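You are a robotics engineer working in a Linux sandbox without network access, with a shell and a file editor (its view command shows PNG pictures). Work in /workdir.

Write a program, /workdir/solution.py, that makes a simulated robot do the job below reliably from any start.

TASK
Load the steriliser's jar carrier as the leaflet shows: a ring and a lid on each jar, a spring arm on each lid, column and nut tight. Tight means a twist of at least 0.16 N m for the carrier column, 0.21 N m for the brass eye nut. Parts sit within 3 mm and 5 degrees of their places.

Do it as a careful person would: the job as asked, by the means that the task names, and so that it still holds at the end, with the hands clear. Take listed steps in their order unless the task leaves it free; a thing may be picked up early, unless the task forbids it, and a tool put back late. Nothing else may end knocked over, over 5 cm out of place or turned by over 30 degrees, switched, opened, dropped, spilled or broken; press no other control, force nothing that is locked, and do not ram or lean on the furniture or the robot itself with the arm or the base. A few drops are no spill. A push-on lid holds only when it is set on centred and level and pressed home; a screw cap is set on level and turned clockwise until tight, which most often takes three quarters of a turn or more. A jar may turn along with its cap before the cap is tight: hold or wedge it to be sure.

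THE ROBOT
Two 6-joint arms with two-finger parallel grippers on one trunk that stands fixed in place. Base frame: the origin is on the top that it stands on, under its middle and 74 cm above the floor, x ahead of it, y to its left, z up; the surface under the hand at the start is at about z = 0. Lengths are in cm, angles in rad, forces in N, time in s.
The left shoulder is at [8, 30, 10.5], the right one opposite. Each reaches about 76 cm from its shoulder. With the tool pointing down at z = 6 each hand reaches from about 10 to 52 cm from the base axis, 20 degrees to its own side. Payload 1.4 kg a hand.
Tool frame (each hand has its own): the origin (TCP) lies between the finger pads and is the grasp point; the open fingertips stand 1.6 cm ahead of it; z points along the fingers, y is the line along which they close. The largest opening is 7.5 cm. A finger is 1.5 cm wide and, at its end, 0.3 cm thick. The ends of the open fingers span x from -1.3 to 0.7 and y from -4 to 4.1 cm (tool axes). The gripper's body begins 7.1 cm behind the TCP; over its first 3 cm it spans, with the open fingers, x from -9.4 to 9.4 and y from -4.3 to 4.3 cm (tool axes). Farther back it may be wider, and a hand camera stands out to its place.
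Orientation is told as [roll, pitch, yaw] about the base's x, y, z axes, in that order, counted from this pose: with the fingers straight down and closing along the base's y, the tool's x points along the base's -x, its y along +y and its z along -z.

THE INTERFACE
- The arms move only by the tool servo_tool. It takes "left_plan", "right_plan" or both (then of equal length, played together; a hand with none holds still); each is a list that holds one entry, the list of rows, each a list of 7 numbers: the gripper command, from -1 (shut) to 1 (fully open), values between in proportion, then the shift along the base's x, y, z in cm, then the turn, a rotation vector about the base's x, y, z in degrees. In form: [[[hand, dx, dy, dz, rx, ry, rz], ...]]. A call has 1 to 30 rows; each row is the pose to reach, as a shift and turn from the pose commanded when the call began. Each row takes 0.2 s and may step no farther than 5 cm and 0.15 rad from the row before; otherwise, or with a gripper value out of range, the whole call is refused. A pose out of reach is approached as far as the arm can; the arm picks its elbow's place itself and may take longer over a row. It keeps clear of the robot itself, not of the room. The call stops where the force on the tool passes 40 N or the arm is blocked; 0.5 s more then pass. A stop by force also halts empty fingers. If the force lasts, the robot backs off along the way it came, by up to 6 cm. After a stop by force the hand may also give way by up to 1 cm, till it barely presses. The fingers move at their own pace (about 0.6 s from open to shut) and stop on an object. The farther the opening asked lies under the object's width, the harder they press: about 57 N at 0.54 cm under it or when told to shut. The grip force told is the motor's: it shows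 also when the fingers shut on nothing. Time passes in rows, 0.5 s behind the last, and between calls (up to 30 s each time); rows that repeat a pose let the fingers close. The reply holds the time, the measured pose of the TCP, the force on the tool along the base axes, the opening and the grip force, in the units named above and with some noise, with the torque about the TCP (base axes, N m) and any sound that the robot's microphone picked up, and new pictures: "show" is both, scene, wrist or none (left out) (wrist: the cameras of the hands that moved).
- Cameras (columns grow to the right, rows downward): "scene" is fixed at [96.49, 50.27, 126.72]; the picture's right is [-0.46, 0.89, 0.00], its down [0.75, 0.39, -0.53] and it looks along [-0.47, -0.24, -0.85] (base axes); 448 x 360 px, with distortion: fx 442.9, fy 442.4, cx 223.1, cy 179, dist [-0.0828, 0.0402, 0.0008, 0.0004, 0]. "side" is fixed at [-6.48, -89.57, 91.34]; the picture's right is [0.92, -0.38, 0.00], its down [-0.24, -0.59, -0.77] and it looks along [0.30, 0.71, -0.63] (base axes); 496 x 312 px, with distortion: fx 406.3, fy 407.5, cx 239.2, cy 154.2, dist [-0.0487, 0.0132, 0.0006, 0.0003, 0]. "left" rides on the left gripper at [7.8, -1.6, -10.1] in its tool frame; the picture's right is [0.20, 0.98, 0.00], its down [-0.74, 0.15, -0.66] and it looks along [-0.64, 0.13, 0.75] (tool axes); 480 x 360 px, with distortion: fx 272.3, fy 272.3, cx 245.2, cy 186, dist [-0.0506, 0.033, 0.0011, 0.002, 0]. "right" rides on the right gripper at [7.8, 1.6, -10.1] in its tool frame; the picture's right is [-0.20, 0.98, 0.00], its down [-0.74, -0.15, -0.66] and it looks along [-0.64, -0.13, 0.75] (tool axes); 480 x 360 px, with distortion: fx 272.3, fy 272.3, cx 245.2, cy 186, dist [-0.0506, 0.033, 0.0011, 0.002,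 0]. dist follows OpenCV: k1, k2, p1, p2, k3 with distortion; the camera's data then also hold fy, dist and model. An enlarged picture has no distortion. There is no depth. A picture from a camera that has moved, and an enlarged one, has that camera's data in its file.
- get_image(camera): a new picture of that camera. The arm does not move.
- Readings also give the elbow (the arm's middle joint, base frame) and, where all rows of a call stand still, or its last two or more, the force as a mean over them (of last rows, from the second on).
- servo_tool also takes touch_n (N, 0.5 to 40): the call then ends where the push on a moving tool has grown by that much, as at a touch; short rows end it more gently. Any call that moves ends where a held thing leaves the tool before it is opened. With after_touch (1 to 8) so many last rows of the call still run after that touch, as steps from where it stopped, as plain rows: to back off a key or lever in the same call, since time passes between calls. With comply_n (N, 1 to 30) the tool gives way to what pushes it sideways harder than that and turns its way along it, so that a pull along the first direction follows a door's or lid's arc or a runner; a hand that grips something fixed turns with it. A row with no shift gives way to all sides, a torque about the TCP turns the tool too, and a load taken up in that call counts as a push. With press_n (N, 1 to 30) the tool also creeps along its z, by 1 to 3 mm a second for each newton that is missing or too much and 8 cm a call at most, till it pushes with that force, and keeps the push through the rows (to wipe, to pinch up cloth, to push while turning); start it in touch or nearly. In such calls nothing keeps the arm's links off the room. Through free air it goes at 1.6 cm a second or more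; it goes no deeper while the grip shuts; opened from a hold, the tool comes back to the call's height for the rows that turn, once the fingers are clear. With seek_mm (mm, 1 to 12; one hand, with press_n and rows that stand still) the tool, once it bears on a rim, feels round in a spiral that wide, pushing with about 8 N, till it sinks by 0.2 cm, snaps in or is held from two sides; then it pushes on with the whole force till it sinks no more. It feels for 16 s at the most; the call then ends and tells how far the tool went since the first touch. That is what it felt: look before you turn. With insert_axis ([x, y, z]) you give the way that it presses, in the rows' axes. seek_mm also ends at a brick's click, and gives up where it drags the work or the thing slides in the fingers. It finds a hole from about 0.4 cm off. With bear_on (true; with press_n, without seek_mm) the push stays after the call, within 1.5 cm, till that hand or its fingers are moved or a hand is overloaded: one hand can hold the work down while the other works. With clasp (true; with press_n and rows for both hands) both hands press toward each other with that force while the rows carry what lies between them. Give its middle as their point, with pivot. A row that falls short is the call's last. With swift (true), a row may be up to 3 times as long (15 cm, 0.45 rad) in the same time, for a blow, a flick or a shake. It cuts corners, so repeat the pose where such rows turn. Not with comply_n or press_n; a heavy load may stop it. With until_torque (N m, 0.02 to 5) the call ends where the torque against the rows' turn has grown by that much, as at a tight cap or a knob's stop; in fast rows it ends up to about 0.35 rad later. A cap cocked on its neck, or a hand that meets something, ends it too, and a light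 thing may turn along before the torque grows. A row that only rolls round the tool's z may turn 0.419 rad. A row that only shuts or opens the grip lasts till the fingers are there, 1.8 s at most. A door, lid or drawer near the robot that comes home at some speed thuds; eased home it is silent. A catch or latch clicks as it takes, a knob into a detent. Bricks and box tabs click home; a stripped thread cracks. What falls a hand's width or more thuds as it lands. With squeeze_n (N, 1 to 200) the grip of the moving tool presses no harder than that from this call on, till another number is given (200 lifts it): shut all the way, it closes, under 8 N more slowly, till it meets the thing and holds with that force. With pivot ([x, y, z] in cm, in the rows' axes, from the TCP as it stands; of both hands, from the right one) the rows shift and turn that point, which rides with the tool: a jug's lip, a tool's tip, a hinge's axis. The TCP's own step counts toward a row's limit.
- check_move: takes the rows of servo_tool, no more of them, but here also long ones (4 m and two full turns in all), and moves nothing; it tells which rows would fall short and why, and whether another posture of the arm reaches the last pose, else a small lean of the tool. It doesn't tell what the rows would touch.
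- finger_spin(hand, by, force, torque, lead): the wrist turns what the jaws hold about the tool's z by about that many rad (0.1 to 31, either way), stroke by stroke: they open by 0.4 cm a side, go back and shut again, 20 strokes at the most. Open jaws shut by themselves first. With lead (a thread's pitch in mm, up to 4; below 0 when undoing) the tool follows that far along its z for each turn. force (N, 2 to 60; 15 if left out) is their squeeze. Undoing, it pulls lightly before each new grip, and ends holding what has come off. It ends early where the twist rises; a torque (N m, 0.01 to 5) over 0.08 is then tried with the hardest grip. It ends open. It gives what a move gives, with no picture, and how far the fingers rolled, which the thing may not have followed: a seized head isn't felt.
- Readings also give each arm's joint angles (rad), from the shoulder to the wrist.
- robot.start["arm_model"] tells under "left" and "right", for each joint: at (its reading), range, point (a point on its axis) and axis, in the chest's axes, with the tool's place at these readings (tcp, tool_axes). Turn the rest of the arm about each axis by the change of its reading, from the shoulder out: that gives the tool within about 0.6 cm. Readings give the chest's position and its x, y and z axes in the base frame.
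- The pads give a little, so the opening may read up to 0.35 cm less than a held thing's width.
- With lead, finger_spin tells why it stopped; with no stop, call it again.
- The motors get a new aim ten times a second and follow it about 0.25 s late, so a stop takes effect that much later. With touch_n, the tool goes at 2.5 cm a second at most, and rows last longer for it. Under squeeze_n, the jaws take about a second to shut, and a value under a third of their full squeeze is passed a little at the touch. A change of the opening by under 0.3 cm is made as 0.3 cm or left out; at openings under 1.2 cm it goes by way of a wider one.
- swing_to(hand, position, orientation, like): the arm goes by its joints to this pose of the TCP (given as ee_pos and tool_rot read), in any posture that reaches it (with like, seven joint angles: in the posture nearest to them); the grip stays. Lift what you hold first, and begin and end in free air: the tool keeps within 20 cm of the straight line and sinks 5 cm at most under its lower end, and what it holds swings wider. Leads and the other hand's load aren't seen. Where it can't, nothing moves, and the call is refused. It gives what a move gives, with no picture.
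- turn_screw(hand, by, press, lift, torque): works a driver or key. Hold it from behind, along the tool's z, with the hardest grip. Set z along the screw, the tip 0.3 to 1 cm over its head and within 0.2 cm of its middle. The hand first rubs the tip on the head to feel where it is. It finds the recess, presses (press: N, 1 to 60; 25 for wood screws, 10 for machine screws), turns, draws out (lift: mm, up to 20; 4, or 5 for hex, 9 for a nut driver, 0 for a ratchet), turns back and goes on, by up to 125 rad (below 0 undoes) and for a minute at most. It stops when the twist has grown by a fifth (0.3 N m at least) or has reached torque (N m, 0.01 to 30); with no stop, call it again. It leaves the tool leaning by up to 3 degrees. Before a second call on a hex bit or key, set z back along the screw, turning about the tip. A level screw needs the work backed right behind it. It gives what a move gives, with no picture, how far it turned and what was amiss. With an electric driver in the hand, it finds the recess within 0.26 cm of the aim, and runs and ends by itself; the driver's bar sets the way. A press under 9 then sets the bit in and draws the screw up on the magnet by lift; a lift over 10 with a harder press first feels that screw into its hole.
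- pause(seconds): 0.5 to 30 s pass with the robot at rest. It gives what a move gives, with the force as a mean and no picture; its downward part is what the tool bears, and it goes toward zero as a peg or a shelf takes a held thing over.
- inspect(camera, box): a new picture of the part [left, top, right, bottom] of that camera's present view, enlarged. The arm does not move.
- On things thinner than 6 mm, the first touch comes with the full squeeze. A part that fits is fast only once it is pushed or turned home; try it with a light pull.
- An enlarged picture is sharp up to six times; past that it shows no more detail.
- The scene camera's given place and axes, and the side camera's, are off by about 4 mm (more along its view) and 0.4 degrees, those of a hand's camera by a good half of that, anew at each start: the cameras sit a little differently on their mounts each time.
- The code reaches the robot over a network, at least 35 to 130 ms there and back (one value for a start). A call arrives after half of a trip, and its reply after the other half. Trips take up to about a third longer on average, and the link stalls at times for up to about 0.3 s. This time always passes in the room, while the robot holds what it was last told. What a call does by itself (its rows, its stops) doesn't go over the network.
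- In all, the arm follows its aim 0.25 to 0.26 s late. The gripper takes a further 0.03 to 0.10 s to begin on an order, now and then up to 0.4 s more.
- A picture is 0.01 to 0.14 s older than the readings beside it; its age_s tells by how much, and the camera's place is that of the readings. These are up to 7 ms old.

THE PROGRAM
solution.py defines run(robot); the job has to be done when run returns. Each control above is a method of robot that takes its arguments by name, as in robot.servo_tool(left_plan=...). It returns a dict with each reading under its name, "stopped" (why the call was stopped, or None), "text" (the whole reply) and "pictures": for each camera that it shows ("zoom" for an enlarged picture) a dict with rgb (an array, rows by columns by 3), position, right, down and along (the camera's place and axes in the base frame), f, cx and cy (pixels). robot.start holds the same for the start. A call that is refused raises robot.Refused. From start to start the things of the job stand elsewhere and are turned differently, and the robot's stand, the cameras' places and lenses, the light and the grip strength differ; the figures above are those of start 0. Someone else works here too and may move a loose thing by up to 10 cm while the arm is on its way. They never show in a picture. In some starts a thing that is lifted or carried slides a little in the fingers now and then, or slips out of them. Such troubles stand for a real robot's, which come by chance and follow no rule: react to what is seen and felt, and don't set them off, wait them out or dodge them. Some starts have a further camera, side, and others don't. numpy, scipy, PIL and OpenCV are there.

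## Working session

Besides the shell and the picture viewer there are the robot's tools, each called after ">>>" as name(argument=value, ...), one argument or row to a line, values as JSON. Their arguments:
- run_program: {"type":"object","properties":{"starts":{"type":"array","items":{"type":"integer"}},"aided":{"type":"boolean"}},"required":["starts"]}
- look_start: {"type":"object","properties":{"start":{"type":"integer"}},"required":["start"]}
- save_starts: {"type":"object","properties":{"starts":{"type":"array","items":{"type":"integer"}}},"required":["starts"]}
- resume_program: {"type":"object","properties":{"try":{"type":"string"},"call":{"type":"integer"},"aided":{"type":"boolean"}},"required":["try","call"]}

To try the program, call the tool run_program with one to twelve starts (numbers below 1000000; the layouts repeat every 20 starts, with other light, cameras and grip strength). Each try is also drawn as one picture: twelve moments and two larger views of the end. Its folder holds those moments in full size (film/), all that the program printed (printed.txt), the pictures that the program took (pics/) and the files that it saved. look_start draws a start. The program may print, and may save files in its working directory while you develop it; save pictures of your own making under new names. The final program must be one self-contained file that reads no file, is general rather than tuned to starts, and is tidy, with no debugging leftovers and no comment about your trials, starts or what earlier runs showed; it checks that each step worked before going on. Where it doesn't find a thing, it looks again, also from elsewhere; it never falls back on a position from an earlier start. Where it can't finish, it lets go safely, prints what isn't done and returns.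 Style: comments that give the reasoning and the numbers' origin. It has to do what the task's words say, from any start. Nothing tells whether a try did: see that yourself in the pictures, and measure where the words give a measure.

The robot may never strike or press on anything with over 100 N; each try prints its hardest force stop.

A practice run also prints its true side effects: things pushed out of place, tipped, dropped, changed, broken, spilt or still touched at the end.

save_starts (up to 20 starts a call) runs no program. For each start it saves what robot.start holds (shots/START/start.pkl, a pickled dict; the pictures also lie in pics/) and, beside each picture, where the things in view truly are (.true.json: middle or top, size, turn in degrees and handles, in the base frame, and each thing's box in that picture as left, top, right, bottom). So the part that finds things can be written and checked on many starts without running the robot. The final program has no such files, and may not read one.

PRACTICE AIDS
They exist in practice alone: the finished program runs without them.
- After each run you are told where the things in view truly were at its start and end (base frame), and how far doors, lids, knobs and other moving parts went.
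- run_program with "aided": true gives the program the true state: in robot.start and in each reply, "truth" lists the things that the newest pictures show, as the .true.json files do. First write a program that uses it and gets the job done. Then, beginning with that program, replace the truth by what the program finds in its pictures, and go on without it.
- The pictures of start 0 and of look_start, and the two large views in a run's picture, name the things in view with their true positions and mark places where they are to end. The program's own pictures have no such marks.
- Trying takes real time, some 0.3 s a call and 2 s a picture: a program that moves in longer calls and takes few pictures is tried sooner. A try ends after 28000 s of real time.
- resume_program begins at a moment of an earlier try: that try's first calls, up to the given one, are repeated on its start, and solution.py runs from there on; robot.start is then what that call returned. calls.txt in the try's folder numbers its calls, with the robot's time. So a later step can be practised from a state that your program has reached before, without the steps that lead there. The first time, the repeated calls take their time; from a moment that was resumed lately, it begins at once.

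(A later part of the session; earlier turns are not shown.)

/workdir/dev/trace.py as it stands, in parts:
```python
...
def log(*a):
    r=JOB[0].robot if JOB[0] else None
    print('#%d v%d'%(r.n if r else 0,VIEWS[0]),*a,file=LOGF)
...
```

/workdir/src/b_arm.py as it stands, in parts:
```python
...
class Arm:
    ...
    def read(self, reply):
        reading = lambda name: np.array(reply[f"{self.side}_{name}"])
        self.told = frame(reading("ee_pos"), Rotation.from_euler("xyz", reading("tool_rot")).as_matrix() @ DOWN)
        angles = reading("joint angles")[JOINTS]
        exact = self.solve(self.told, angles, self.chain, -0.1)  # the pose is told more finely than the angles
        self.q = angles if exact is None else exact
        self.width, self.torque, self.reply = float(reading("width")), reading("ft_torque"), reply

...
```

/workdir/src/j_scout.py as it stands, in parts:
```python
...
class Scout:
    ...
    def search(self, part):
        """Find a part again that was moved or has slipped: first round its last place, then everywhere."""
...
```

```bash
cd /workdir; grep -n "FILL\|TIGHT\|!!\|take \|search\|set down" runs/067_start188/log.txt | cut -c1-170 | sed -n 1,150p
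```

```text
19:#128 v57 FILL 1 column t=281.9
20:#128 v57  take left column [17.39 53.62  1.37] lean 60 tool z [-0.48 -0.22 -0.85]
30:#142 v60  set down column
34:#151 v62  take left column [15.7  57.96  5.3 ] lean 0 tool z [-0.06 -0.   -1.  ]
96:#318 v82 FILL 2 jar t=693.8
97:#318 v82  take left jar [22.65 41.97  4.11] lean 0 tool z [ 0.    0.01 -1.  ]
116:#344 v89 FILL 3 jar t=739.4
117:#344 v89  take left jar [13.84 68.87  3.4 ] lean 0 tool z [-0.    0.01 -1.  ]
140:#376 v96 FILL 4 jar t=800.4
141:#376 v96  take left jar [34.96 65.11  4.21] lean 0 tool z [ 0.04  0.14 -0.99]
161:#403 v103 FILL 5 jar t=850.6
162:#403 v103  take left jar [46.48 67.47  4.25] lean 30 tool z [ 0.24  0.44 -0.86]
186:#436 v110 FILL 6 ring t=911.2
187:#436 v110  take left ring [25.28  3.39  1.85] lean 0 tool z [ 0.   -0.01 -1.  ]
212:#466 v118 FILL 7 ring t=959.6
213:#466 v118  take left ring [34.23  3.29  1.88] lean 0 tool z [-0.01 -0.   -1.  ]
237:#495 v126 FILL 8 ring t=1002.8
238:#495 v126  take left ring [25.02 -6.04  1.72] lean 0 tool z [-0. -0. -1.]
261:#523 v134 FILL 9 ring t=1045.4
262:#523 v134  take left ring [ 24.97 -15.61   1.77] lean 0 tool z [-0. -0. -1.]
271:#538 v136 !! take Lost the ring is not where it was
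274:#554 v142  take left ring [ 25.05 -15.74   1.42] lean 10 tool z [ 0.19 -0.18 -0.97]
283:#569 v144 !! follow Lost the ring is not where it was
286:#585 v150  take left ring [ 25.19 -15.6    1.39] lean 10 tool z [ 0.18 -0.17 -0.97]
299:#602 v153 !! follow Lost the ring is not where it was
302:#619 v159  take left ring [31.59 -9.7   1.52] lean 10 tool z [ 0.17 -0.11 -0.98]
315:#637 v162 !! follow Lost the ring is not where it was
318:#651 v168  take left ring [25.   21.15  6.92] lean 0 tool z [ 0.01  0.   -1.  ]
326:#664 v170  take left ring [24.96 21.14  6.93] lean 10 tool z [-0.05 -0.16 -0.99]
334:#679 v172 !! take Lost the ring is not where it was
337:#692 v178  take left ring [24.91 21.21  6.78] lean 0 tool z [-0.01  0.01 -1.  ]
345:#706 v180  take left ring [25.02 21.16  6.92] lean 0 tool z [ 0.01 -0.01 -1.  ]
353:#719 v182  take left ring [24.98 21.14  6.94] lean 20 tool z [ 0.18  0.3  -0.94]
361:#733 v184  take left ring [24.98 21.22  6.96] lean 20 tool z [ 0.09 -0.33 -0.94]
369:#747 v186  take left ring [24.95 21.14  6.98] lean 30 tool z [-0.13 -0.49 -0.86]
377:#760 v188  take left ring [24.94 21.22  6.93] lean 0 tool z [ 0. -0. -1.]
385:#774 v190  take left ring [24.94 21.19  6.91] lean 10 tool z [-0.05 -0.17 -0.98]
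393:#788 v192  take left ring [24.96 21.08  6.95] lean 40 tool z [ 0.17 -0.63 -0.76]
402:#803 v194 !! take Lost the ring is not where it was
405:#817 v200  take left ring [25.3  20.64  7.07] lean 10 tool z [-0.16 -0.09 -0.98]
413:#830 v202  take left ring [25.28 20.76  6.93] lean 20 tool z [ 0.33 -0.09 -0.94]
421:#843 v204  take left ring [25.32 20.7   6.98] lean 30 tool z [ 0.43  0.25 -0.86]
429:#856 v206  take left ring [25.35 20.7   6.95] lean 0 tool z [-0.  0. -1.]
437:#869 v208  take left ring [25.42 20.74  6.91] lean 0 tool z [ 0.01  0.   -1.  ]
445:#882 v210  take left ring [25.39 20.73  6.96] lean 20 tool z [ 0.18  0.3  -0.94]
453:#896 v212  take left ring [25.37 20.73  6.95] lean 10 tool z [ 0.13  0.13 -0.98]
461:#910 v214  take left ring [25.32 20.66  6.9 ] lean 30 tool z [ 0.36  0.36 -0.86]
469:#924 v216  take left ring [25.43 20.77  6.97] lean 20 tool z [-0.09 -0.33 -0.94]
477:#938 v218  take right ring [25.4  20.78  6.99] lean 30 tool z [ 0.    0.5  -0.87]
487:#955 v220  take left ring [25.2  20.74  7.02] lean 10 tool z [ 0.15  0.09 -0.98]
492:#965 v222     TIGHT 0.12 column ball 29 [-4.3  -1.84 -3.6   0.8 ] ['pick', 'take', 'approach', 'edge_to']
494:#966 v222     TIGHT 0.06 column ball 29 [-4.3  -1.84 -3.6   0.8 ] ['pick', 'take', 'approach', 'edge_to']
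496:#967 v222     TIGHT 0.05 column ball 29 [-4.3  -1.84 -3.6   0.8 ] ['pick', 'take', 'approach', 'edge_to']
499:#971 v222  take left ring [25.27 20.81  6.98] lean 0 tool z [ 0. -0. -1.]
507:#984 v224  take right ring [25.33 20.66  6.9 ] lean 40 tool z [ 0.33  0.55 -0.77]
516:#1000 v226  take left ring [25.36 20.71  7.  ] lean 20 tool z [ 0.09  0.33 -0.94]
```

```bash
cd /workdir; sed -n 236,345p runs/067_start188/log.txt | cut -c1-190; cat runs/067_start188/printed.txt | tail -30; ls runs/067_start188 | head -30
```

```text
#495 v126  check ring True off [0.03 0.08 0.02] [-0.2   0.15 -0.  ]
#495 v126 FILL 8 ring t=1002.8
#495 v126  take left ring [25.02 -6.04  1.72] lean 0 tool z [-0. -0. -1.]
#498 v127    see ring  True 0.87 moved [ 0.15 -0.15  0.23] 0.4deg tilt 0.7 err [ 0.05 -0.2   0.15] true tilt 0
#500 v128    see ring  True 0.86 moved [-0.05 -0.   -0.01] 0.2deg tilt 0.6 err [-0.   -0.2   0.14] true tilt 0
#502 v128       edge [0.5 1.  1.8] z 3.40 [-1.7  3.2 -1. ]
#503 v128       edge [0.8 0.8 2.8] z 3.42 [-1.3  5.2 -1.3]
#504 v128       edge [0.6 0.2 3. ] z 3.34 [0.  1.3 0.8]
#505 v128     shut w 0.65 gf 45.6 miss [0.04 0.02 0.32] F [0.  1.3 0.8] [-0.6  2.7 -0.4] dt 2.0
#507 v129    see ring held True 0.86 moved [ 0.13  0.19 -0.01] 3.9deg tilt 3.9 err [ 0.02 -0.3   0.16] true tilt 2
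#507 v129   took True w 0.65 [-0.    0.04  0.14]
#507 v129  put ring
#510 v130    plate True [-0.07 -0.19  0.08] -0.0deg 0.70
#511 v131    under [-0.01  0.04 -0.  ] 0.38 err [ 0.04 -0.19  0.03] true tilt 0
#512 v132    see ring held True 0.82 moved [0.02 0.02 0.01] 0.8deg tilt 14.9 err [ 0.03 -0.15 -0.01] true tilt 15
#513 v132       edge [-0.3  1.1 -0.1] z 7.89 [ 0.3  0.2 -0.7]
#514 v132       edge [ 0.4 -0.6  0.5] z 7.55 [-0.5  0.7 -0.5]
#515 v132       edge [-0.6 -0.7 -1.9] z 7.01 [ 2.5 -1.1 -0.9]
#516 v132       edge [0.1 0.7 1.3] z 7.19 [ 2.1 -0.8  0.8]
#517 v132       edge [-0.7  1.1  0.5] z 7.06 [1.1 1.3 0. ]
#518 v132       edge [-1.   1.7  0.6] z 7.07 [ 1.9 -0.9 -0.8]
#518 v132   lowered None [ 0.01 -0.09  0.81] [ 1.9 -0.9 -0.8]
#522 v133    plate True [ 0.03  0.06 -0.  ] 0.0deg 0.74
#523 v134    see ring  True 0.77 moved [ 0.06 -0.03 -0.11] 1.4deg tilt 1.4 err [ 0.09 -0.12 -0.13] true tilt 0
#523 v134  check ring True off [ 0.01 -0.1  -0.12] [-0.14 -1.4   0.  ]
#523 v134 FILL 9 ring t=1045.4
#523 v134  take left ring [ 24.97 -15.61   1.77] lean 0 tool z [-0. -0. -1.]
#526 v135    see ring  True 0.88 moved [0.13 0.02 0.25] 0.4deg tilt 0.5 err [ 0.09 -0.1   0.21] true tilt 0
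#528 v135       edge [ 0.1 -0.2  1. ] z 5.40 [ 0.6 -0.4  0. ]
#529 v136    see ring  True 0.88 moved [ 0.02 -0.04  0.06] 0.0deg tilt 0.5 err [ 0.11 -0.14  0.27] true tilt 0
#531 v136       edge [0.1 1.2 3.1] z 3.67 [-1.6  1.7 -1.5]
#532 v136       edge [ 1.4 -0.5  5.3] z 3.70 [-1.6  2.  -1.4]
#533 v136       edge [ 1.3 -0.7  7.6] z 3.73 [-2.3  5.2 -1.9]
#534 v136       edge [ 1.2 -1.1  9.7] z 3.73 [-1.4  2.9 -0.3]
#535 v136     shut w 0.0 gf 21.2 miss [ 0.11 -0.13  0.99] F [-1.4  2.9 -0.3] [-0.7  0.2  0.1] dt 2.0
#538 v136 !! take Lost the ring is not where it was
#538 v136 SEARCH ring [ 25.12 -15.63   2.07]
#554 v142   confirm ring True 0.78 [ 25.05 -15.74   1.42] moved 0.0 tilt 11.2 err [-0.06 -0.15  0.02] true tilt 11
#554 v142  take left ring [ 25.05 -15.74   1.42] lean 10 tool z [ 0.19 -0.18 -0.97]
#560 v143    see ring  True 0.75 moved [ 0.15 -0.06  0.23] 0.9deg tilt 11.4 err [ 0.08 -0.21  0.25] true tilt 11
#562 v143       edge [-0.7  1.5 -2. ] z 5.22 [-0.2 -0.4 -1.3]
#563 v143       edge [ 0.4  0.7 -1.8] z 5.24 [-0.2 -0.8 -1.9]
#564 v144    see ring  True 0.71 moved [ 0.07 -0.    0.1 ] 0.1deg tilt 11.4 err [ 0.15 -0.22  0.35] true tilt 11
#566 v144       edge [ 0.8 -3.8 10.6] z 4.65 [ 0.1 -1.3  0.6]
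#567 v144       edge [-0.2 -1.1  6.7] z 3.66 [ 0.  -1.5  1. ]
#568 v144     shut w 0.72 gf 8.5 miss [-0.04 -0.05  0.66] F [ 0.  -1.5  1. ] [-0.4  1.1 -0.8] dt 2.0
#569 v144    [servo_tool stopped: stopped in row 5 (left hand): the held thing left the tool; the commanded pose is now the measured one]
#569 v144 !! follow Lost the ring is not where it was
#569 v144 SEARCH ring [ 25.29 -15.93   4.97]
#585 v150   confirm ring True 0.78 [ 25.19 -15.6    1.39] moved 0.1 tilt 11.0 err [-0.13 -0.11 -0.01] true tilt 11
#585 v150  take left ring [ 25.19 -15.6    1.39] lean 10 tool z [ 0.18 -0.17 -0.97]
#591 v151    see ring  True 0.75 moved [ 0.23 -0.13  0.3 ] 1.1deg tilt 11.3 err [ 0.1  -0.24  0.29] true tilt 11
#593 v151       edge [-0.7 -0.1 -3.9] z 5.06 [ 1.1 -2.4  0.9]
#594 v151       edge [-0.9 -0.3 -3.7] z 5.09 [ 2.9 -5.5  1.5]
#595 v152    see ring  True 0.71 moved [-0.12 -0.06  0.05] 0.1deg tilt 11.3 err [-0.02 -0.3   0.34] true tilt 11
#597 v152       edge [-1.   1.1  4.9] z 4.07 [-2.   5.  -1.4]
#598 v152       edge [0.5 0.3 3.6] z 3.63 [ 2.  -5.3  1.8]
#599 v152     shut w 0.68 gf 16.7 miss [-0.01 -0.01  0.32] F [ 2.  -5.3  1.8] [ 1.  -4.6  0.3] dt 2.0
#601 v153    see ring held True 0.66 moved [-0.02  0.06  0.06] 4.4deg tilt 7.0 err [ 0.06 -0.19  0.36] true tilt 6
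#601 v153   took True w 0.68 [ 0.02 -0.02 -0.07]
#601 v153  put ring
#602 v153    [servo_tool stopped: stopped in row 11 (left hand): the held thing left the tool; the commanded pose is now the measured one]
#602 v153    [call 602 text: left joints allow a turn about the tool's z of: [1.571, -2.618] heard: thud, thud, thud, thud stopped in row 11 (left hand): the held thing left the tool; the co
#602 v153 !! follow Lost the ring is not where it was
#602 v153 SEARCH ring [32.54  1.05 13.82]
#619 v159   confirm ring True 0.81 [31.59 -9.7   1.52] moved 0.2 tilt 10.5 err [-0.09 -0.14  0.02] true tilt 11
#619 v159  take left ring [31.59 -9.7   1.52] lean 10 tool z [ 0.17 -0.11 -0.98]
#625 v160    see ring  True 0.74 moved [ 0.05 -0.13  0.22] 0.8deg tilt 11.2 err [-0.04 -0.27  0.24] true tilt 11
#627 v160       edge [ 0.3 -0.4 -2.2] z 5.31 [-0.6 -1.1  0.5]
#628 v161    see ring  True 0.72 moved [0.07 0.1  0.01] 0.1deg tilt 11.2 err [ 0.03 -0.17  0.26] true tilt 11
#630 v161       edge [-0.1  0.4  1.6] z 3.75 [-1.3  1.4 -0.7]
#631 v161       edge [0.  0.  2.4] z 3.75 [-1.8  3.7 -0.3]
#632 v161       edge [ 0.7 -0.3  4. ] z 3.83 [-4.1  6.5 -1.7]
#633 v161       edge [ 0.6 -0.4  4.1] z 3.71 [-3.3  5.1 -0.7]
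#634 v161     shut w 0.58 gf 13.1 miss [ 0.09 -0.12  0.45] F [-3.3  5.1 -0.7] [-2.7  3.6 -0.3] dt 2.2
#636 v162    see ring held True 0.68 moved [ 0.04 -0.05  0.09] 4.2deg tilt 8.8 err [ 0.05 -0.05  0.33] true tilt 8
#636 v162   took True w 0.58 [0.05 0.06 0.05]
#636 v162  put ring
#637 v162    [servo_tool stopped: stopped in row 12 (left hand): the held thing left the tool; the commanded pose is now the measured one]
#637 v162 !! follow Lost the ring is not where it was
#637 v162 SEARCH ring [32.49  9.35 13.79]
#651 v168   confirm ring True 0.82 [25.   21.15  6.92] moved 0.1 tilt 0.4 err [ 0.06 -0.07 -0.08] true tilt 0
#651 v168  take left ring [25.   21.15  6.92] lean 0 tool z [ 0.01  0.   -1.  ]
#654 v169    see ring  True 0.83 moved [-0.04 -0.   -0.04] 0.5deg tilt 0.3 err [ 0.03 -0.07 -0.12] true tilt 0
#656 v170    see ring  True 0.82 moved [ 0.   -0.01  0.05] 0.1deg tilt 0.3 err [ 0.03 -0.08 -0.07] true tilt 0
#658 v170       edge [-1.6  0.5 10.1] z 9.25 [-2.6  2.6 13.9]
#659 v170       edge [-2.   0.3 15.5] z 9.19 [-2.6  3.3 17.4]
#660 v170       edge [-2.2 -0.  15.8] z 9.22 [-3.   1.8 19. ]
#661 v170       edge [-2.   0.3 15.8] z 9.21 [-2.7  2.1 17.6]
#664 v170   took False w 2.09 None
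#664 v170  take left ring [24.96 21.14  6.93] lean 10 tool z [-0.05 -0.16 -0.99]
#668 v171    see ring  True 0.71 moved [ 0.03 -0.01  0.06] 0.1deg tilt 0.2 err [ 0.06  0.01 -0.01] true tilt 0
#670 v172    see ring  True 0.68 moved [-0.04  0.03  0.04] 0.1deg tilt 0.1 err [0.02 0.04 0.03] true tilt 0
#672 v172       edge [-1.5  1.9  9.2] z 9.35 [-2.3  1.6 12.1]
#673 v172       edge [-1.5  2.4 14.7] z 9.30 [-1.6  0.3 16.8]
#674 v172       edge [-1.7  2.1 14.7] z 9.29 [-0.8 -0.8 16. ]
#675 v172       edge [-1.2  2.4 14.5] z 9.28 [-4.5 -0.7 17.5]
#676 v172     shut w 0.0 gf 15.6 miss [ 0.73 -0.02  1.52] F [-4.5 -0.7 17.5] [-0.6 -0.1 12.5] dt 2.0
#679 v172 !! take Lost the ring is not where it was
#679 v172 SEARCH ring [24.95 21.16  7.03]
#692 v178   confirm ring True 0.74 [24.91 21.21  6.78] moved 0.2 tilt 0.8 err [-0.02 -0.01 -0.22] true tilt 0
#692 v178  take left ring [24.91 21.21  6.78] lean 0 tool z [-0.01  0.01 -1.  ]
#696 v179    see ring  True 0.77 moved [ 0.1  -0.05  0.12] 1.4deg tilt 0.6 err [ 0.08 -0.06 -0.11] true tilt 0
#698 v180    see ring  True 0.76 moved [0.01 0.01 0.03] 0.0deg tilt 0.6 err [ 0.09 -0.05 -0.08] true tilt 0
#700 v180       edge [-1.3  0.8 10.7] z 9.28 [-1.7 -2.7 14. ]
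#701 v180       edge [-1.4  1.1 16.3] z 9.24 [-0.8 -1.6 18.4]
#702 v180       edge [-1.4  1.3 16.3] z 9.24 [-1.9 -1.4 18.8]
#703 v180       edge [-1.4  1.5 16.2] z 9.23 [-1.9 -1.6 19.1]
#706 v180   took False w 2.09 None
#706 v180  take left ring [25.02 21.16  6.92] lean 0 tool z [ 0.01 -0.01 -1.  ]
the ring is not where it was
the ring is not where it was
the ring is not where it was
the ring is not where it was
the ring is not where it was
the ring is not where it was
Not done: the ring could not be put on
Not on the carrier: ring (1 of 4)
Not on the carrier: lid (4 of 4)
Not on the carrier: eye nut (1 of 1)
Not on the carrier: spring (1 of 1)
calls.txt
end.png
film
film.png
log.txt
pics
printed.txt
solution.py
state_0128.pkl
state_0318.pkl
state_0344.pkl
state_0376.pkl
state_0403.pkl
state_0436.pkl
state_0466.pkl
state_0495.pkl
state_0523.pkl
views_001.pkl
views_002.pkl
views_003.pkl
views_004.pkl
views_005.pkl
views_006.pkl
views_007.pkl
views_008.pkl
views_009.pkl
views_010.pkl
views_011.pkl
views_012.pkl
views_013.pkl
```

```bash
cd /workdir; cat dev/ld.py dev/st.py dev/vw.py dev/rs.py dev/res.py; cat dev/trace.py
```

```text
import glob,pickle,os,sys
sys.path.insert(0,'/workdir/dev')
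for _f in sorted(glob.glob('/workdir/src/*.py')): exec(compile(open(_f).read(),_f,'exec'))
np.set_printoptions(precision=2, suppress=True, linewidth=220)
from mont import mont
def lv(run,n=None):
    f=run if n is None else '%s/views_%03d.pkl'%(rn(run),n)
    d=pickle.load(open(f,'rb')); v=View.__new__(View); v.__dict__.update(d)
    v.rgb=cv2.imdecode(d['png'],1); v.free=cv2.imdecode(d['free'],0); v.n=int(f[-7:-4]); v.file=f; return v
def rn(run):
    return run if '/' in run else sorted(glob.glob('/workdir/runs/%s*'%run))[-1]
def lvs(run): return [lv(f) for f in sorted(glob.glob(rn(run)+'/views_*.pkl'))]
class Fake:
    def __init__(s,i): s.start=pickle.load(open('/workdir/shots/%d/start.pkl'%(i%20),'rb'))
def bgr(v,mask=True):
    im=v.rgb[:,:,::-1].copy()
    if mask: cv2.drawContours(im,cv2.findContours(v.free,cv2.RETR_LIST,cv2.CHAIN_APPROX_NONE)[0],-1,(255,0,255),1)
    return im
def things(name,tr): return [t for t in tr if name in t['name']]
_lv=lv
def lv(*a):
    v=_lv(*a); v.slopes={}; return v
KNAMES={'base':Plate,'cherry':Jar,'jar ring':Ring,'jar lid':Lid,'spring':Spring,'column':Column,'nut':Nut}
def kind_of(name): return [k for n,k in KNAMES.items() if n in name][0]
def draw(v,kind,pose,S=2,enh=False,crop=True,col=(0,255,255)):
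    im=bgr(v,0)
    if enh:
        f=im.astype(np.float32); b=cv2.GaussianBlur(f,(0,0),15); im=np.clip(128+(cv2.GaussianBlur(f,(0,0),.7)-b)*3+(b-128)*.6,0,255).astype(np.uint8)
    u=v.pixels(place(pose,kind(pose).hull)); c=(u.min(0)+u.max(0))/2; w=(u.max(0)-u.min(0)).max()*1.15
    N=int(240*S); s=N/w; M=np.array([[s,0,N/2-s*c[0]],[0,s,N/2-s*c[1]]])
    im=cv2.warpAffine(im,M,(N,N),flags=cv2.INTER_CUBIC)
    sh=np.r_[kind.outline,kind.details]
    for p in showing(kind,sh,pose,v)[2]: cv2.circle(im,tuple((16*(M@np.r_[p,1])).round().astype(int)),int(10*S),col,-1,cv2.LINE_AA,4)
    return im
def groups(run):
    W=pickle.load(open(rn(run)+'/W.pkl','rb')); vs=[v for v in lvs(run) if v.tag not in('cal','survey')]; out=[]
    for t in W['T']:
        c=place(W['W'],np.array(t['centre'])); g=[v for v in vs if v.tag==t['name']]
        g=[v for v in g if min((x for x in W['T'] if x['name']==t['name']),key=lambda x:norm(v.pixels(place(W['W'],np.array(x['centre'])))-v.size/2)) is t]
        if g: out.append((kind_of(t['name']),t,c,g))
    return out
class Dummy: pass
def state(run,k=-1):
    f=sorted(glob.glob(rn(run)+'/state_*.pkl'))[k]
    class U(pickle.Unpickler):
        def persistent_load(s,n): return globals().get(n,Dummy)
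    job,start,n,T=U(open(f,'rb')).load(); job.start=start; job.room.loaded=job.loaded
    tr={}
    T=truth(int(rn(run).split('start')[-1])) if 0 else T
    return job,T
def true_frame(job,T):
    b=things('base',T)[0]; P=frame([*b['centre'][:2],0],rot(Z*b['yaw']*DEG))
    return same_way(job.plate.pose,P)@inverse(P)
exec(open('/workdir/dev/ld.py').read())
# vw.py cols scale run:n,n,n ...
ims=[];L=[]
for a in sys.argv[3:]:
    run,ns=a.split(':')
    for n in ns.split(','): ims.append(bgr(lv(run,int(n)))); L.append(run[-2:]+':'+n)
cv2.imwrite('/workdir/v/a.png',mont(ims,int(sys.argv[1]),float(sys.argv[2]),L))
MORE=9
RES=['/workdir/runs/059_start167/state_0581.pkl']

def run(robot):
    import glob
    now=robot.start; robot=_R(robot)
    c=[]
    for f in RES:
        class U(pickle.Unpickler):
            def persistent_load(s,n): return globals().get(n)
        j=U(open(f,'rb')).load()[0]; c.append((abs(j.left.reply['clock']-now['clock'])+norm(np.array(j.left.reply['left_ee_pos'])-now['left_ee_pos']),f))
    log(sorted(c)[0]); job=resume(robot,min(c)[1])
    air=[p for p in job.loose(KINDS) if p.bottom>4]
    for p in air: job.search(p)
    n0=[len(job.room.parts)]; f0=Job.fill
    def fill(s,seat):
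        if n0: del s.room.parts[n0.pop():]
        return f0(s,seat)
    Job.fill=fill; LAST_STEP[0]=max(len(job.filled)+1,MORE)
    try: job.load(); print('loaded')
    except Failed as e: print('not done',e)
    for a in job.arms: job.park(a)
    final(robot)

LOGF=open('log.txt','a',buffering=1); JOB=[None]
def log(*a):
    r=JOB[0].robot if JOB[0] else None
    print('#%d v%d'%(r.n if r else 0,VIEWS[0]),*a,file=LOGF)
def traced(cls,name,before=None,after=None):
    f=getattr(cls,name)
    def g(s,*a,**k):
        x=before(s,*a,**k) if before else None
        try: r=f(s,*a,**k)
        except Failed as e:
            if not getattr(e,'logged',0): log('!!',name,type(e).__name__,e); e.logged=1
            raise
        if after: after(s,x,r,*a,**k)
        return r
    setattr(cls,name,g)
def near_truth(job,part):
    if not TRUTH[0] or not hasattr(job,'W'): return ''
    c=[t for t in TRUTH[0] if type(part) in [k for n,k in KNAMES.items() if n in t['name']]]
    if not c: return ''
    t=min(c,key=lambda t:norm(place(job.W,np.array(t['centre']))-part.middle))
    return 'err %s true tilt %s'%(part.middle-place(job.W,np.array(t['centre'])),t.get('tilt'))
SC=[0]; _fe=fit_edges
def tilt(p): return between(p.axis,Z)/DEG
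def obs_after(s,x,r,arm,part,*a):
    sc=agreement(type(part),part.pose,LAST[0])
    log('   see',part.name,'held' if part is arm.held else '',r,'%.2f'%sc,'moved',part.middle-x[0],'%.1fdeg'%(between(part.axis,x[1])/DEG),'tilt %.1f'%tilt(part),near_truth(s,part))
LAST=[None]; _l3=Arm.look
def _look3(s,*a,**k): LAST[0]=_l3(s,*a,**k); return LAST[0]
Arm.look=_look3
traced(Scout,'observe',lambda s,arm,part,*a:(part.middle,part.axis),obs_after)
traced(Scout,'observe_seat',None,lambda s,x,r,a,seat:seat.under and log('   under',seat.shift,'%.2f'%agreement(type(seat.under),shifted(seat.under.pose,seat.shift),LAST[0]),near_truth(s,type(seat.under)(shifted(seat.under.pose,seat.shift))) if type(seat.under) is not Stud else ''))
GOAL=[None]
def open_after(s,x,r,width,*a,**k):
    if width==0: log('    shut w',s.width,'gf',s.reply[s.side+'_finger_force'],'miss',s.tip-GOAL[0][:3,3] if GOAL[0] is not None else '','F',x,s.force,'dt %.1f'%(s.reply['clock']-T0[0]))
T0=[0]
def open_before(s,*a,**k): T0[0]=s.reply['clock']; return s.force
traced(Arm,'open_to',open_before,open_after)
traced(Job,'nudge',lambda s,seat,p:log(' NUDGE',seat.off(p),p.axis))
traced(Scout,'observe_plate',lambda s,a:s.plate.pose,lambda s,x,r,a:log('   plate',r,s.plate.pose[:3,3]-x[:3,3],'%.1fdeg'%(rotvec(s.plate.pose@inverse(x))[2]/DEG),'%.2f'%agreement(Plate,s.plate.pose,LAST[0])))
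traced(Scout,'confirm',lambda s,p,*v:p.middle,lambda s,x,r,p,*v:log('  confirm',p.name,r,'%.2f'%agreement(type(p),p.pose,LAST[0]),p.middle,'moved %.1f'%norm(p.middle-x),'tilt %.1f'%tilt(p),near_truth(s,p)))
traced(Scout,'calibrate_arm',None,lambda s,x,r,a,*k:log('calibrated',a.side,r is not None and r[:3,3]))
traced(Scout,'search',lambda s,p:log('SEARCH',p.name,p.middle))
traced(Scout,'survey',lambda s:log('SURVEY'))
traced(Job,'take',lambda s,a,p,g:log(' take',a.side,p.name,p.middle,'lean %.0f'%(between(-g[:3,2],Z)/DEG),'tool z',(p.pose@g)[:3,2]),lambda s,x,r,a,p,g:log('  took',a.held is not None,'w',a.width,a.held and a.hold[:3,3]-inverse(g)[:3,3]))
traced(Job,'set_down',lambda s,a,g:log(' set down',a.held.name))
for n in('lower','hook'): traced(Job,n,lambda s,a,seat:log(' put',seat.kind.name),lambda s,x,r,a,seat:log('  lowered',r,place(a.pose,a.hold[:3,3])-seat.pose[:3,3],a.force))
_holds=Seat.holds
HL=[0]
def holds(s,p): HL[0]=(s.off(p),rotvec(p.pose@inverse(s.home(p.pose)))/DEG); return _holds(s,p)
Seat.holds=holds
def chk(s,x,r,seat,p): log(' check',p.name,seat.part is p,'off',*HL[0])
traced(Job,'check',None,chk)
TZ=[]
_rd=Job.run_down
def rd(arm,tools):
    TZ.clear(); r=_rd(arm,tools); log('  stroke',len(tools),r,np.array(TZ),[(t['yaw'],t['centre'][2]) for t in TRUTH[0] or [] if re.search('base|column|nut|spring',t['name'])]); return r
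Job.run_down=staticmethod(rd)
traced(Job,'tighten',lambda *a:TZ.clear(),lambda s,x,r,a,p:log('  tighten',r,np.array(TZ),a.force,[(t['yaw'],t['centre'][2]) for t in TRUTH[0] or [] if re.search('base|column|nut|spring',t['name'])]))
traced(Arm,'line',None,lambda s,x,r,*a,**k:TZ.append(s.torque[2]))
def edge_after(s,x,r,goal,point=np.zeros(3),*a,**k):
    GOAL[0]=goal; log('      edge',((place(s.pose,point)-place(goal,point))*10).round(1),'z %.2f'%place(s.pose,point)[2],s.force)
traced(Arm,'edge_to',None,edge_after)
_fill=Job.fill
def fill(s,seat):
    s.step=getattr(s,'step',0)+1; s.filled=getattr(s,'filled',[])
    if s.step<=len(s.filled): return s.filled[s.step-1]
    if s.step>LAST_STEP[0]: raise Failed('dev stop')
    save(s); log('FILL',s.step,seat.kind.name,'t=%s'%s.left.reply.get('clock')); r=_fill(s,seat); s.filled.append(r); return r
Job.fill=fill; LAST_STEP=[99]
def make(robot):
    job=JOB[0]=_Job(robot); job.robot=robot; return job
_Job=Job
def cal_after(s,x,r):
    if TRUTH[0] and things('base'): s.W=true_frame(s,TRUTH[0])
traced(Scout,'calibrate_arms',None,cal_after)
_run=run; _init=Scout.__init__
def init(s,robot): _init(s,robot); s.robot=robot; JOB[0]=s
Scout.__init__=init
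def final(robot):
    r=robot.get_image(camera='scene')
    if JOB[0].plate is not None: snap(robot,'end',JOB[0].plate.middle+4*Z,26)
def run(robot):
    robot=_R(robot); TRUTH[0]=robot.start.get('truth'); _run(robot); final(robot)
def resume(robot,path):
    job=JOB[0]=load(robot,path); job.room.loaded=job.loaded; job.step=0; return job
def follow_before(s,path,*a,**k):
    j=JOB[0]
    if j is None or j.plate is None: return
    poses=np.array([s.true_chain(q)[0] for q in path]); B=hand_balls(s.width); B=B[B[:,2]<-3]; P=place_all(poses,B[:,:3])
    g=[(float((p.distance(P)-B[:,3]).min()),p.name,int((p.distance(P)-B[:,3]).min(0).argmin())) for p in j.room.parts if p is not s.held and p.name]
    import traceback
    if min(g)[0]<0.35: log('    TIGHT %.2f %s ball %d'%min(g),B[min(g)[2]],[f.name for f in traceback.extract_stack()[:-2] if f.name not in ('g','fill','run','attempt','load')][-4:])
traced(Arm,'follow',follow_before)
traced(Job,'still_holds',None,lambda s,x,r,seat:log(' still',seat.kind.name,r,'%.2f'%agreement(seat.kind,seat.part.pose,LAST[0]),*HL[0]))
```

View /workdir/runs/067_start188/film.png

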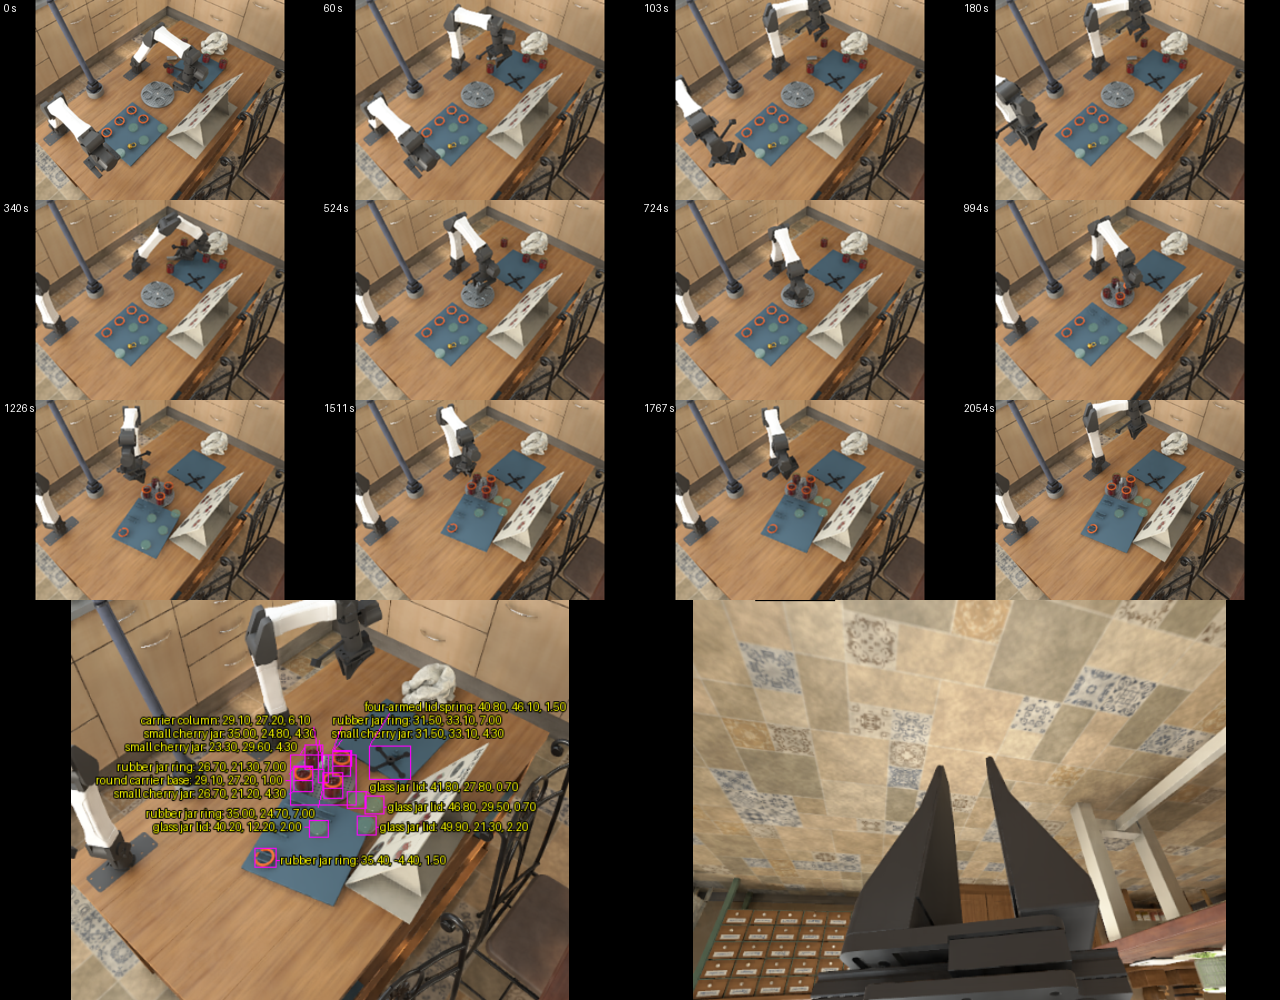

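```bash
cd /workdir; python3 dev/vw.py 4 0.66 067_start188:135,136,142,143,144,150,151,152,153,159,160,161,162,168; grep -n "^5[2-9][0-9]\|^6[0-4][0-9]" runs/067_start188/calls.txt | head -5
```

```text
520:520 1042.7 s servo_tool
521:521 1045.4 s servo_tool
522:522 1045.5 s inspect
523:523 1045.6 s inspect
524:524 1047.3 s servo_tool
```

View /workdir/v/a.png

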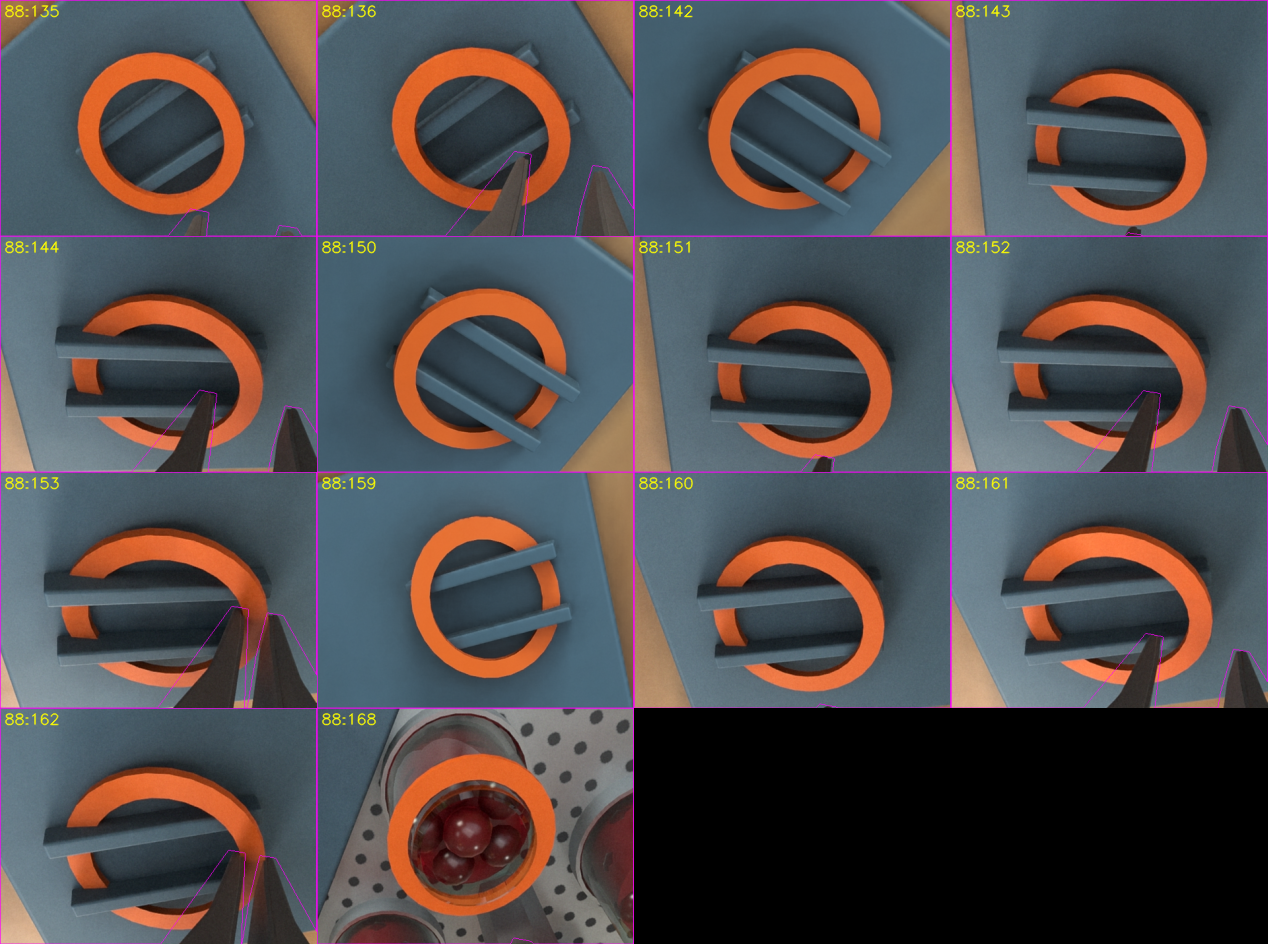

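```bash
cd /workdir; cat > dev/t28.py <<'E'
import glob,re,numpy as np
rows=[]
for f in sorted(glob.glob('runs/0[4-6]*/log.txt')):
    L=open(f).read().split('\n'); i=0
    for i,l in enumerate(L):
        m=re.search(r' take (left|right) ring +\[(.*?)\] lean (\d+)',l)
        if not m: continue
        pos=np.array(m.group(2).split(),float); edges=[];shut=None;tilt=0
        for k in L[i+1:i+25]:
            if ' take ' in k and '!!' not in k: break
            if ' see ring' in k and 'held' not in k:
                edges=[]; tilt=float(re.search(r'deg tilt ([\d.]+)',k).group(1))
            e=re.search(r'edge \[(.*?)\] z ([\d.]+)',k)
            if e: edges.append((np.array(e.group(1).split(),float),float(e.group(2))))
            s=re.search(r'shut w ([\d.]+) gf ([\d.]+)',k)
            if s: shut=(float(s.group(1)),float(s.group(2))); break
        if shut and edges and tilt<25:
            goal=edges[0][1]-edges[0][0][2]/10
            rows.append((edges[-1][1]-goal,len(edges),*shut,pos[2],np.hypot(pos[0]-8,pos[1]-(30 if m.group(1)=='left' else -30)),int(m.group(3)),f[5:17],l.split()[0]))
print(len(rows))
a=np.array([r[:7] for r in rows],float)
for lo,hi in ((-2,-.2),(-.2,0),(0,.13),(.13,.2),(.2,.25),(.25,.3),(.3,.35),(.35,.5),(.5,3)):
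    s=(a[:,0]>=lo)&(a[:,0]<hi); print(lo,hi,s.sum(),'miss',(a[s,2]<0.3).sum())
for r in sorted(rows)[::-1][:40]: print('%.2f n%d w %.2f gf %.0f z %.2f reach %.0f lean %d'%r[:7],*r[7:])
print([ ('%.2f'%r[0],r[7],r[8]) for r in rows if r[2]<0.3])
E
python3 dev/t28.py; grep -n "class Ring" -A62 src/e_parts.py
```

```text
464
-2 -0.2 10 miss 0
-0.2 0 78 miss 1
0 0.13 187 miss 3
0.13 0.2 98 miss 1
0.2 0.25 48 miss 0
0.25 0.3 24 miss 0
0.3 0.35 7 miss 0
0.35 0.5 5 miss 4
0.5 3 7 miss 7
0.85 n4 w 0.00 gf 16 z 6.93 reach 19 lean 10 067_start188 #664
0.77 n4 w 0.00 gf 14 z 6.95 reach 19 lean 40 067_start188 #788
0.71 n4 w 0.00 gf 42 z 0.21 reach 26 lean 0 043_start130 #636
0.67 n4 w 0.00 gf 6 z 1.78 reach 59 lean 40 041_start89/ #613
0.65 n4 w 0.00 gf 41 z 0.18 reach 30 lean 0 051_start150 #531
0.62 n4 w 0.00 gf 34 z 1.71 reach 58 lean 30 041_start100 #536
0.57 n4 w 0.00 gf 22 z 1.90 reach 54 lean 20 040_start73/ #540
0.44 n4 w 0.00 gf 11 z 1.78 reach 57 lean 30 059_start175 #501
0.42 n4 w 0.00 gf 12 z 1.82 reach 58 lean 30 059_start172 #515
0.39 n4 w 0.00 gf 17 z 1.83 reach 48 lean 0 042_start118 #527
0.37 n4 w 0.62 gf 43 z 1.82 reach 22 lean 0 042_start114 #444
0.37 n4 w 0.00 gf 21 z 1.77 reach 49 lean 0 067_start188 #523
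0.34 n4 w 0.59 gf 12 z 1.69 reach 47 lean 20 042_start109 #478
0.33 n4 w 0.67 gf 33 z 1.80 reach 32 lean 0 058_start161 #421
0.33 n4 w 0.70 gf 10 z 1.91 reach 30 lean 0 042_start114 #502
0.32 n4 w 0.59 gf 14 z 1.86 reach 37 lean 0 041_start96/ #478
0.31 n4 w 0.67 gf 40 z 1.79 reach 39 lean 0 058_start161 #451
0.31 n4 w 0.62 gf 13 z 1.78 reach 38 lean 0 041_start96/ #509
0.31 n4 w 0.55 gf 12 z 1.76 reach 40 lean 0 058_start161 #481
0.30 n4 w 0.63 gf 13 z 1.82 reach 30 lean 0 059_start174 #513
0.30 n4 w 0.55 gf 13 z 1.77 reach 22 lean 0 059_start174 #455
0.29 n4 w 0.72 gf 8 z 1.87 reach 39 lean 0 042_start114 #532
0.29 n4 w 0.67 gf 14 z 1.74 reach 28 lean 0 059_start174 #484
0.29 n4 w 0.62 gf 44 z 1.84 reach 28 lean 0 042_start114 #473
0.29 n4 w 0.48 gf 12 z 1.79 reach 49 lean 20 058_start161 #511
0.29 n4 w 0.58 gf 13 z 1.75 reach 31 lean 0 041_start99/ #484
0.29 n4 w 0.55 gf 13 z 1.72 reach 42 lean 0 040_start66/ #440
0.28 n4 w 0.64 gf 42 z 1.81 reach 34 lean 0 042_start104 #498
0.28 n4 w 0.62 gf 14 z 1.80 reach 25 lean 0 042_start104 #437
0.27 n4 w 0.72 gf 9 z 1.70 reach 47 lean 0 040_start66/ #471
0.27 n4 w 0.66 gf 45 z 1.74 reach 30 lean 0 041_start96/ #449
0.27 n4 w 0.63 gf 14 z 1.77 reach 39 lean 0 059_start174 #543
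0.26 n4 w 0.70 gf 10 z 1.77 reach 43 lean 0 042_start113 #460
0.26 n4 w 0.66 gf 41 z 0.24 reach 26 lean 0 056_start142 #610
0.26 n4 w 0.60 gf 30 z 0.14 reach 24 lean 0 053_start141 #564
0.26 n4 w 0.61 gf 12 z 1.76 reach 36 lean 0 067_start190 #460
0.26 n4 w 0.55 gf 13 z 1.78 reach 30 lean 0 059_start170 #427
0.25 n4 w 0.72 gf 8 z 1.80 reach 36 lean 0 041_start99/ #513
0.25 n4 w 0.69 gf 11 z 1.79 reach 39 lean 0 042_start117 #462
0.25 n4 w 0.65 gf 44 z 1.74 reach 38 lean 0 067_start190 #489
[('-0.03', '040_start70/', '#515'), ('0.00', '040_start70/', '#546'), ('0.57', '040_start73/', '#540'), ('0.19', '040_start75/', '#513'), ('0.62', '041_start100', '#536'), ('0.67', '041_start89/', '#613'), ('0.39', '042_start118', '#527'), ('0.01', '043_start130', '#476'), ('0.71', '043_start130', '#636'), ('0.65', '051_start150', '#531'), ('0.10', '058_start153', '#502'), ('0.42', '059_start172', '#515'), ('0.44', '059_start175', '#501'), ('0.37', '067_start188', '#523'), ('0.85', '067_start188', '#664'), ('0.77', '067_start188', '#788')]
215:class Ring(Part):
216-    name, radius, height, tint = "ring", 2.8, 0.3, (1.0, 0, -0.7)
217-    squeeze, tips, inset, spare, sure = 12, -0.15, 0.5, 1.3, 0.45
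218-    hole, base, totter = 2.1, radius, 42 * DEG
219-    offsets = (2.42, -2.42)  # it is taken by its wall, so that it stays round and level
220-    outline = np.r_[rim(2.8, 0, OUT, UNDER), rim(2.8, 0.3, OUT, UP), rim(2.1, 0, IN, UNDER), rim(2.1, 0.3, IN, UP)]
221-    count, level = 4, 1.8
222-
223-    @staticmethod
224-    def coloured(red, yellow, light):
225-        return (red > 0.44) & (yellow > 0.3) & (yellow - red < 0.2)
226-
227-    @classmethod
228-    def covers(cls, x, y):
229-        return np.abs(np.hypot(x, y) - 2.45) < 0.35
230-
231-    @property
232-    def width(self):
233-        return self.height if self.lies else self.radius - self.hole
234-
235-    def grips(self):
236-        """One that has come to stand on edge is pinched by its faces, anywhere round its upper half."""
237-        if not self.lies:
238-            return super().grips()
239-        down = bearing(-Z @ self.pose[:3, :3])
240-        return [((abs(lean) + abs(lean - around)) / 60 + abs(skew) / 12,
241-                 frame(Z * self.height / 2 - 2.45 * heading(down + around * DEG), rot(Z * (down + lean * DEG))
242-                       @ rot(Y * (90 + skew) * DEG) @ rot(Z * flip * DEG)) @ frame(-0.8 * Z))
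243-                for around in range(-90, 91, 18) for lean in range(-60, 61, 15)
244-                for skew in (0, 15, -15, 30, -30) for flip in (90, -90)]
245-
246-    def gripped(self, hold, grip):
247-        if not self.lies:
248-            return super().gripped(hold, grip)
249-        # The pads turn it flat between them.
250-        hold = turned(hold, rot(cross(hold[:3, 2], Y * np.sign(hold[1, 2]))), 0.8 * Z)
251-        return shifted(hold, -Y * place(hold, Z * self.height / 2)[1])
252-
253-
254-class Holder(Part):
255-    """What a part lies ready on: two bars under a ring, a peg under the spring.
256-
257-    The fingertips may brush it, so it counts a little lower than it is."""
258-    radius = 3.6
259-
260-    def __init__(self, part):
261-        super().__init__(frame(flat(part.middle)))
262-        self.height = min(part.pose[2, 3], part.level) - 0.3
263-
264-
265-class Lid(Part):
266-    name, radius, height, weight, tint = "lid", 2.7, 1.3, 0.3, (-1.5, 3, -1.5)
267-    width, squeeze, tips, inset, waists = 5.4, 15, 0.1, 0.45, (0.7,)
268-    base, totter, fallen = radius, 15 * DEG, (90,)
269-    outline = np.r_[rim(2.7, 0, OUT, UNDER), rim(2.7, 1.08, OUT, UP)]
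270-    details = np.r_[rim(2.13, 0.8, OUT, UP, True), rim(2.27, 0, OUT, UNDER), rim(1.31, 1.22, OUT, UP, True, 24)]
271-    count, level = 4, 1.5
272-
273-    @staticmethod
274-    def coloured(red, yellow, light):
275-        return (yellow - red > 0.16) & (red < 0.08)
276-
277-
```

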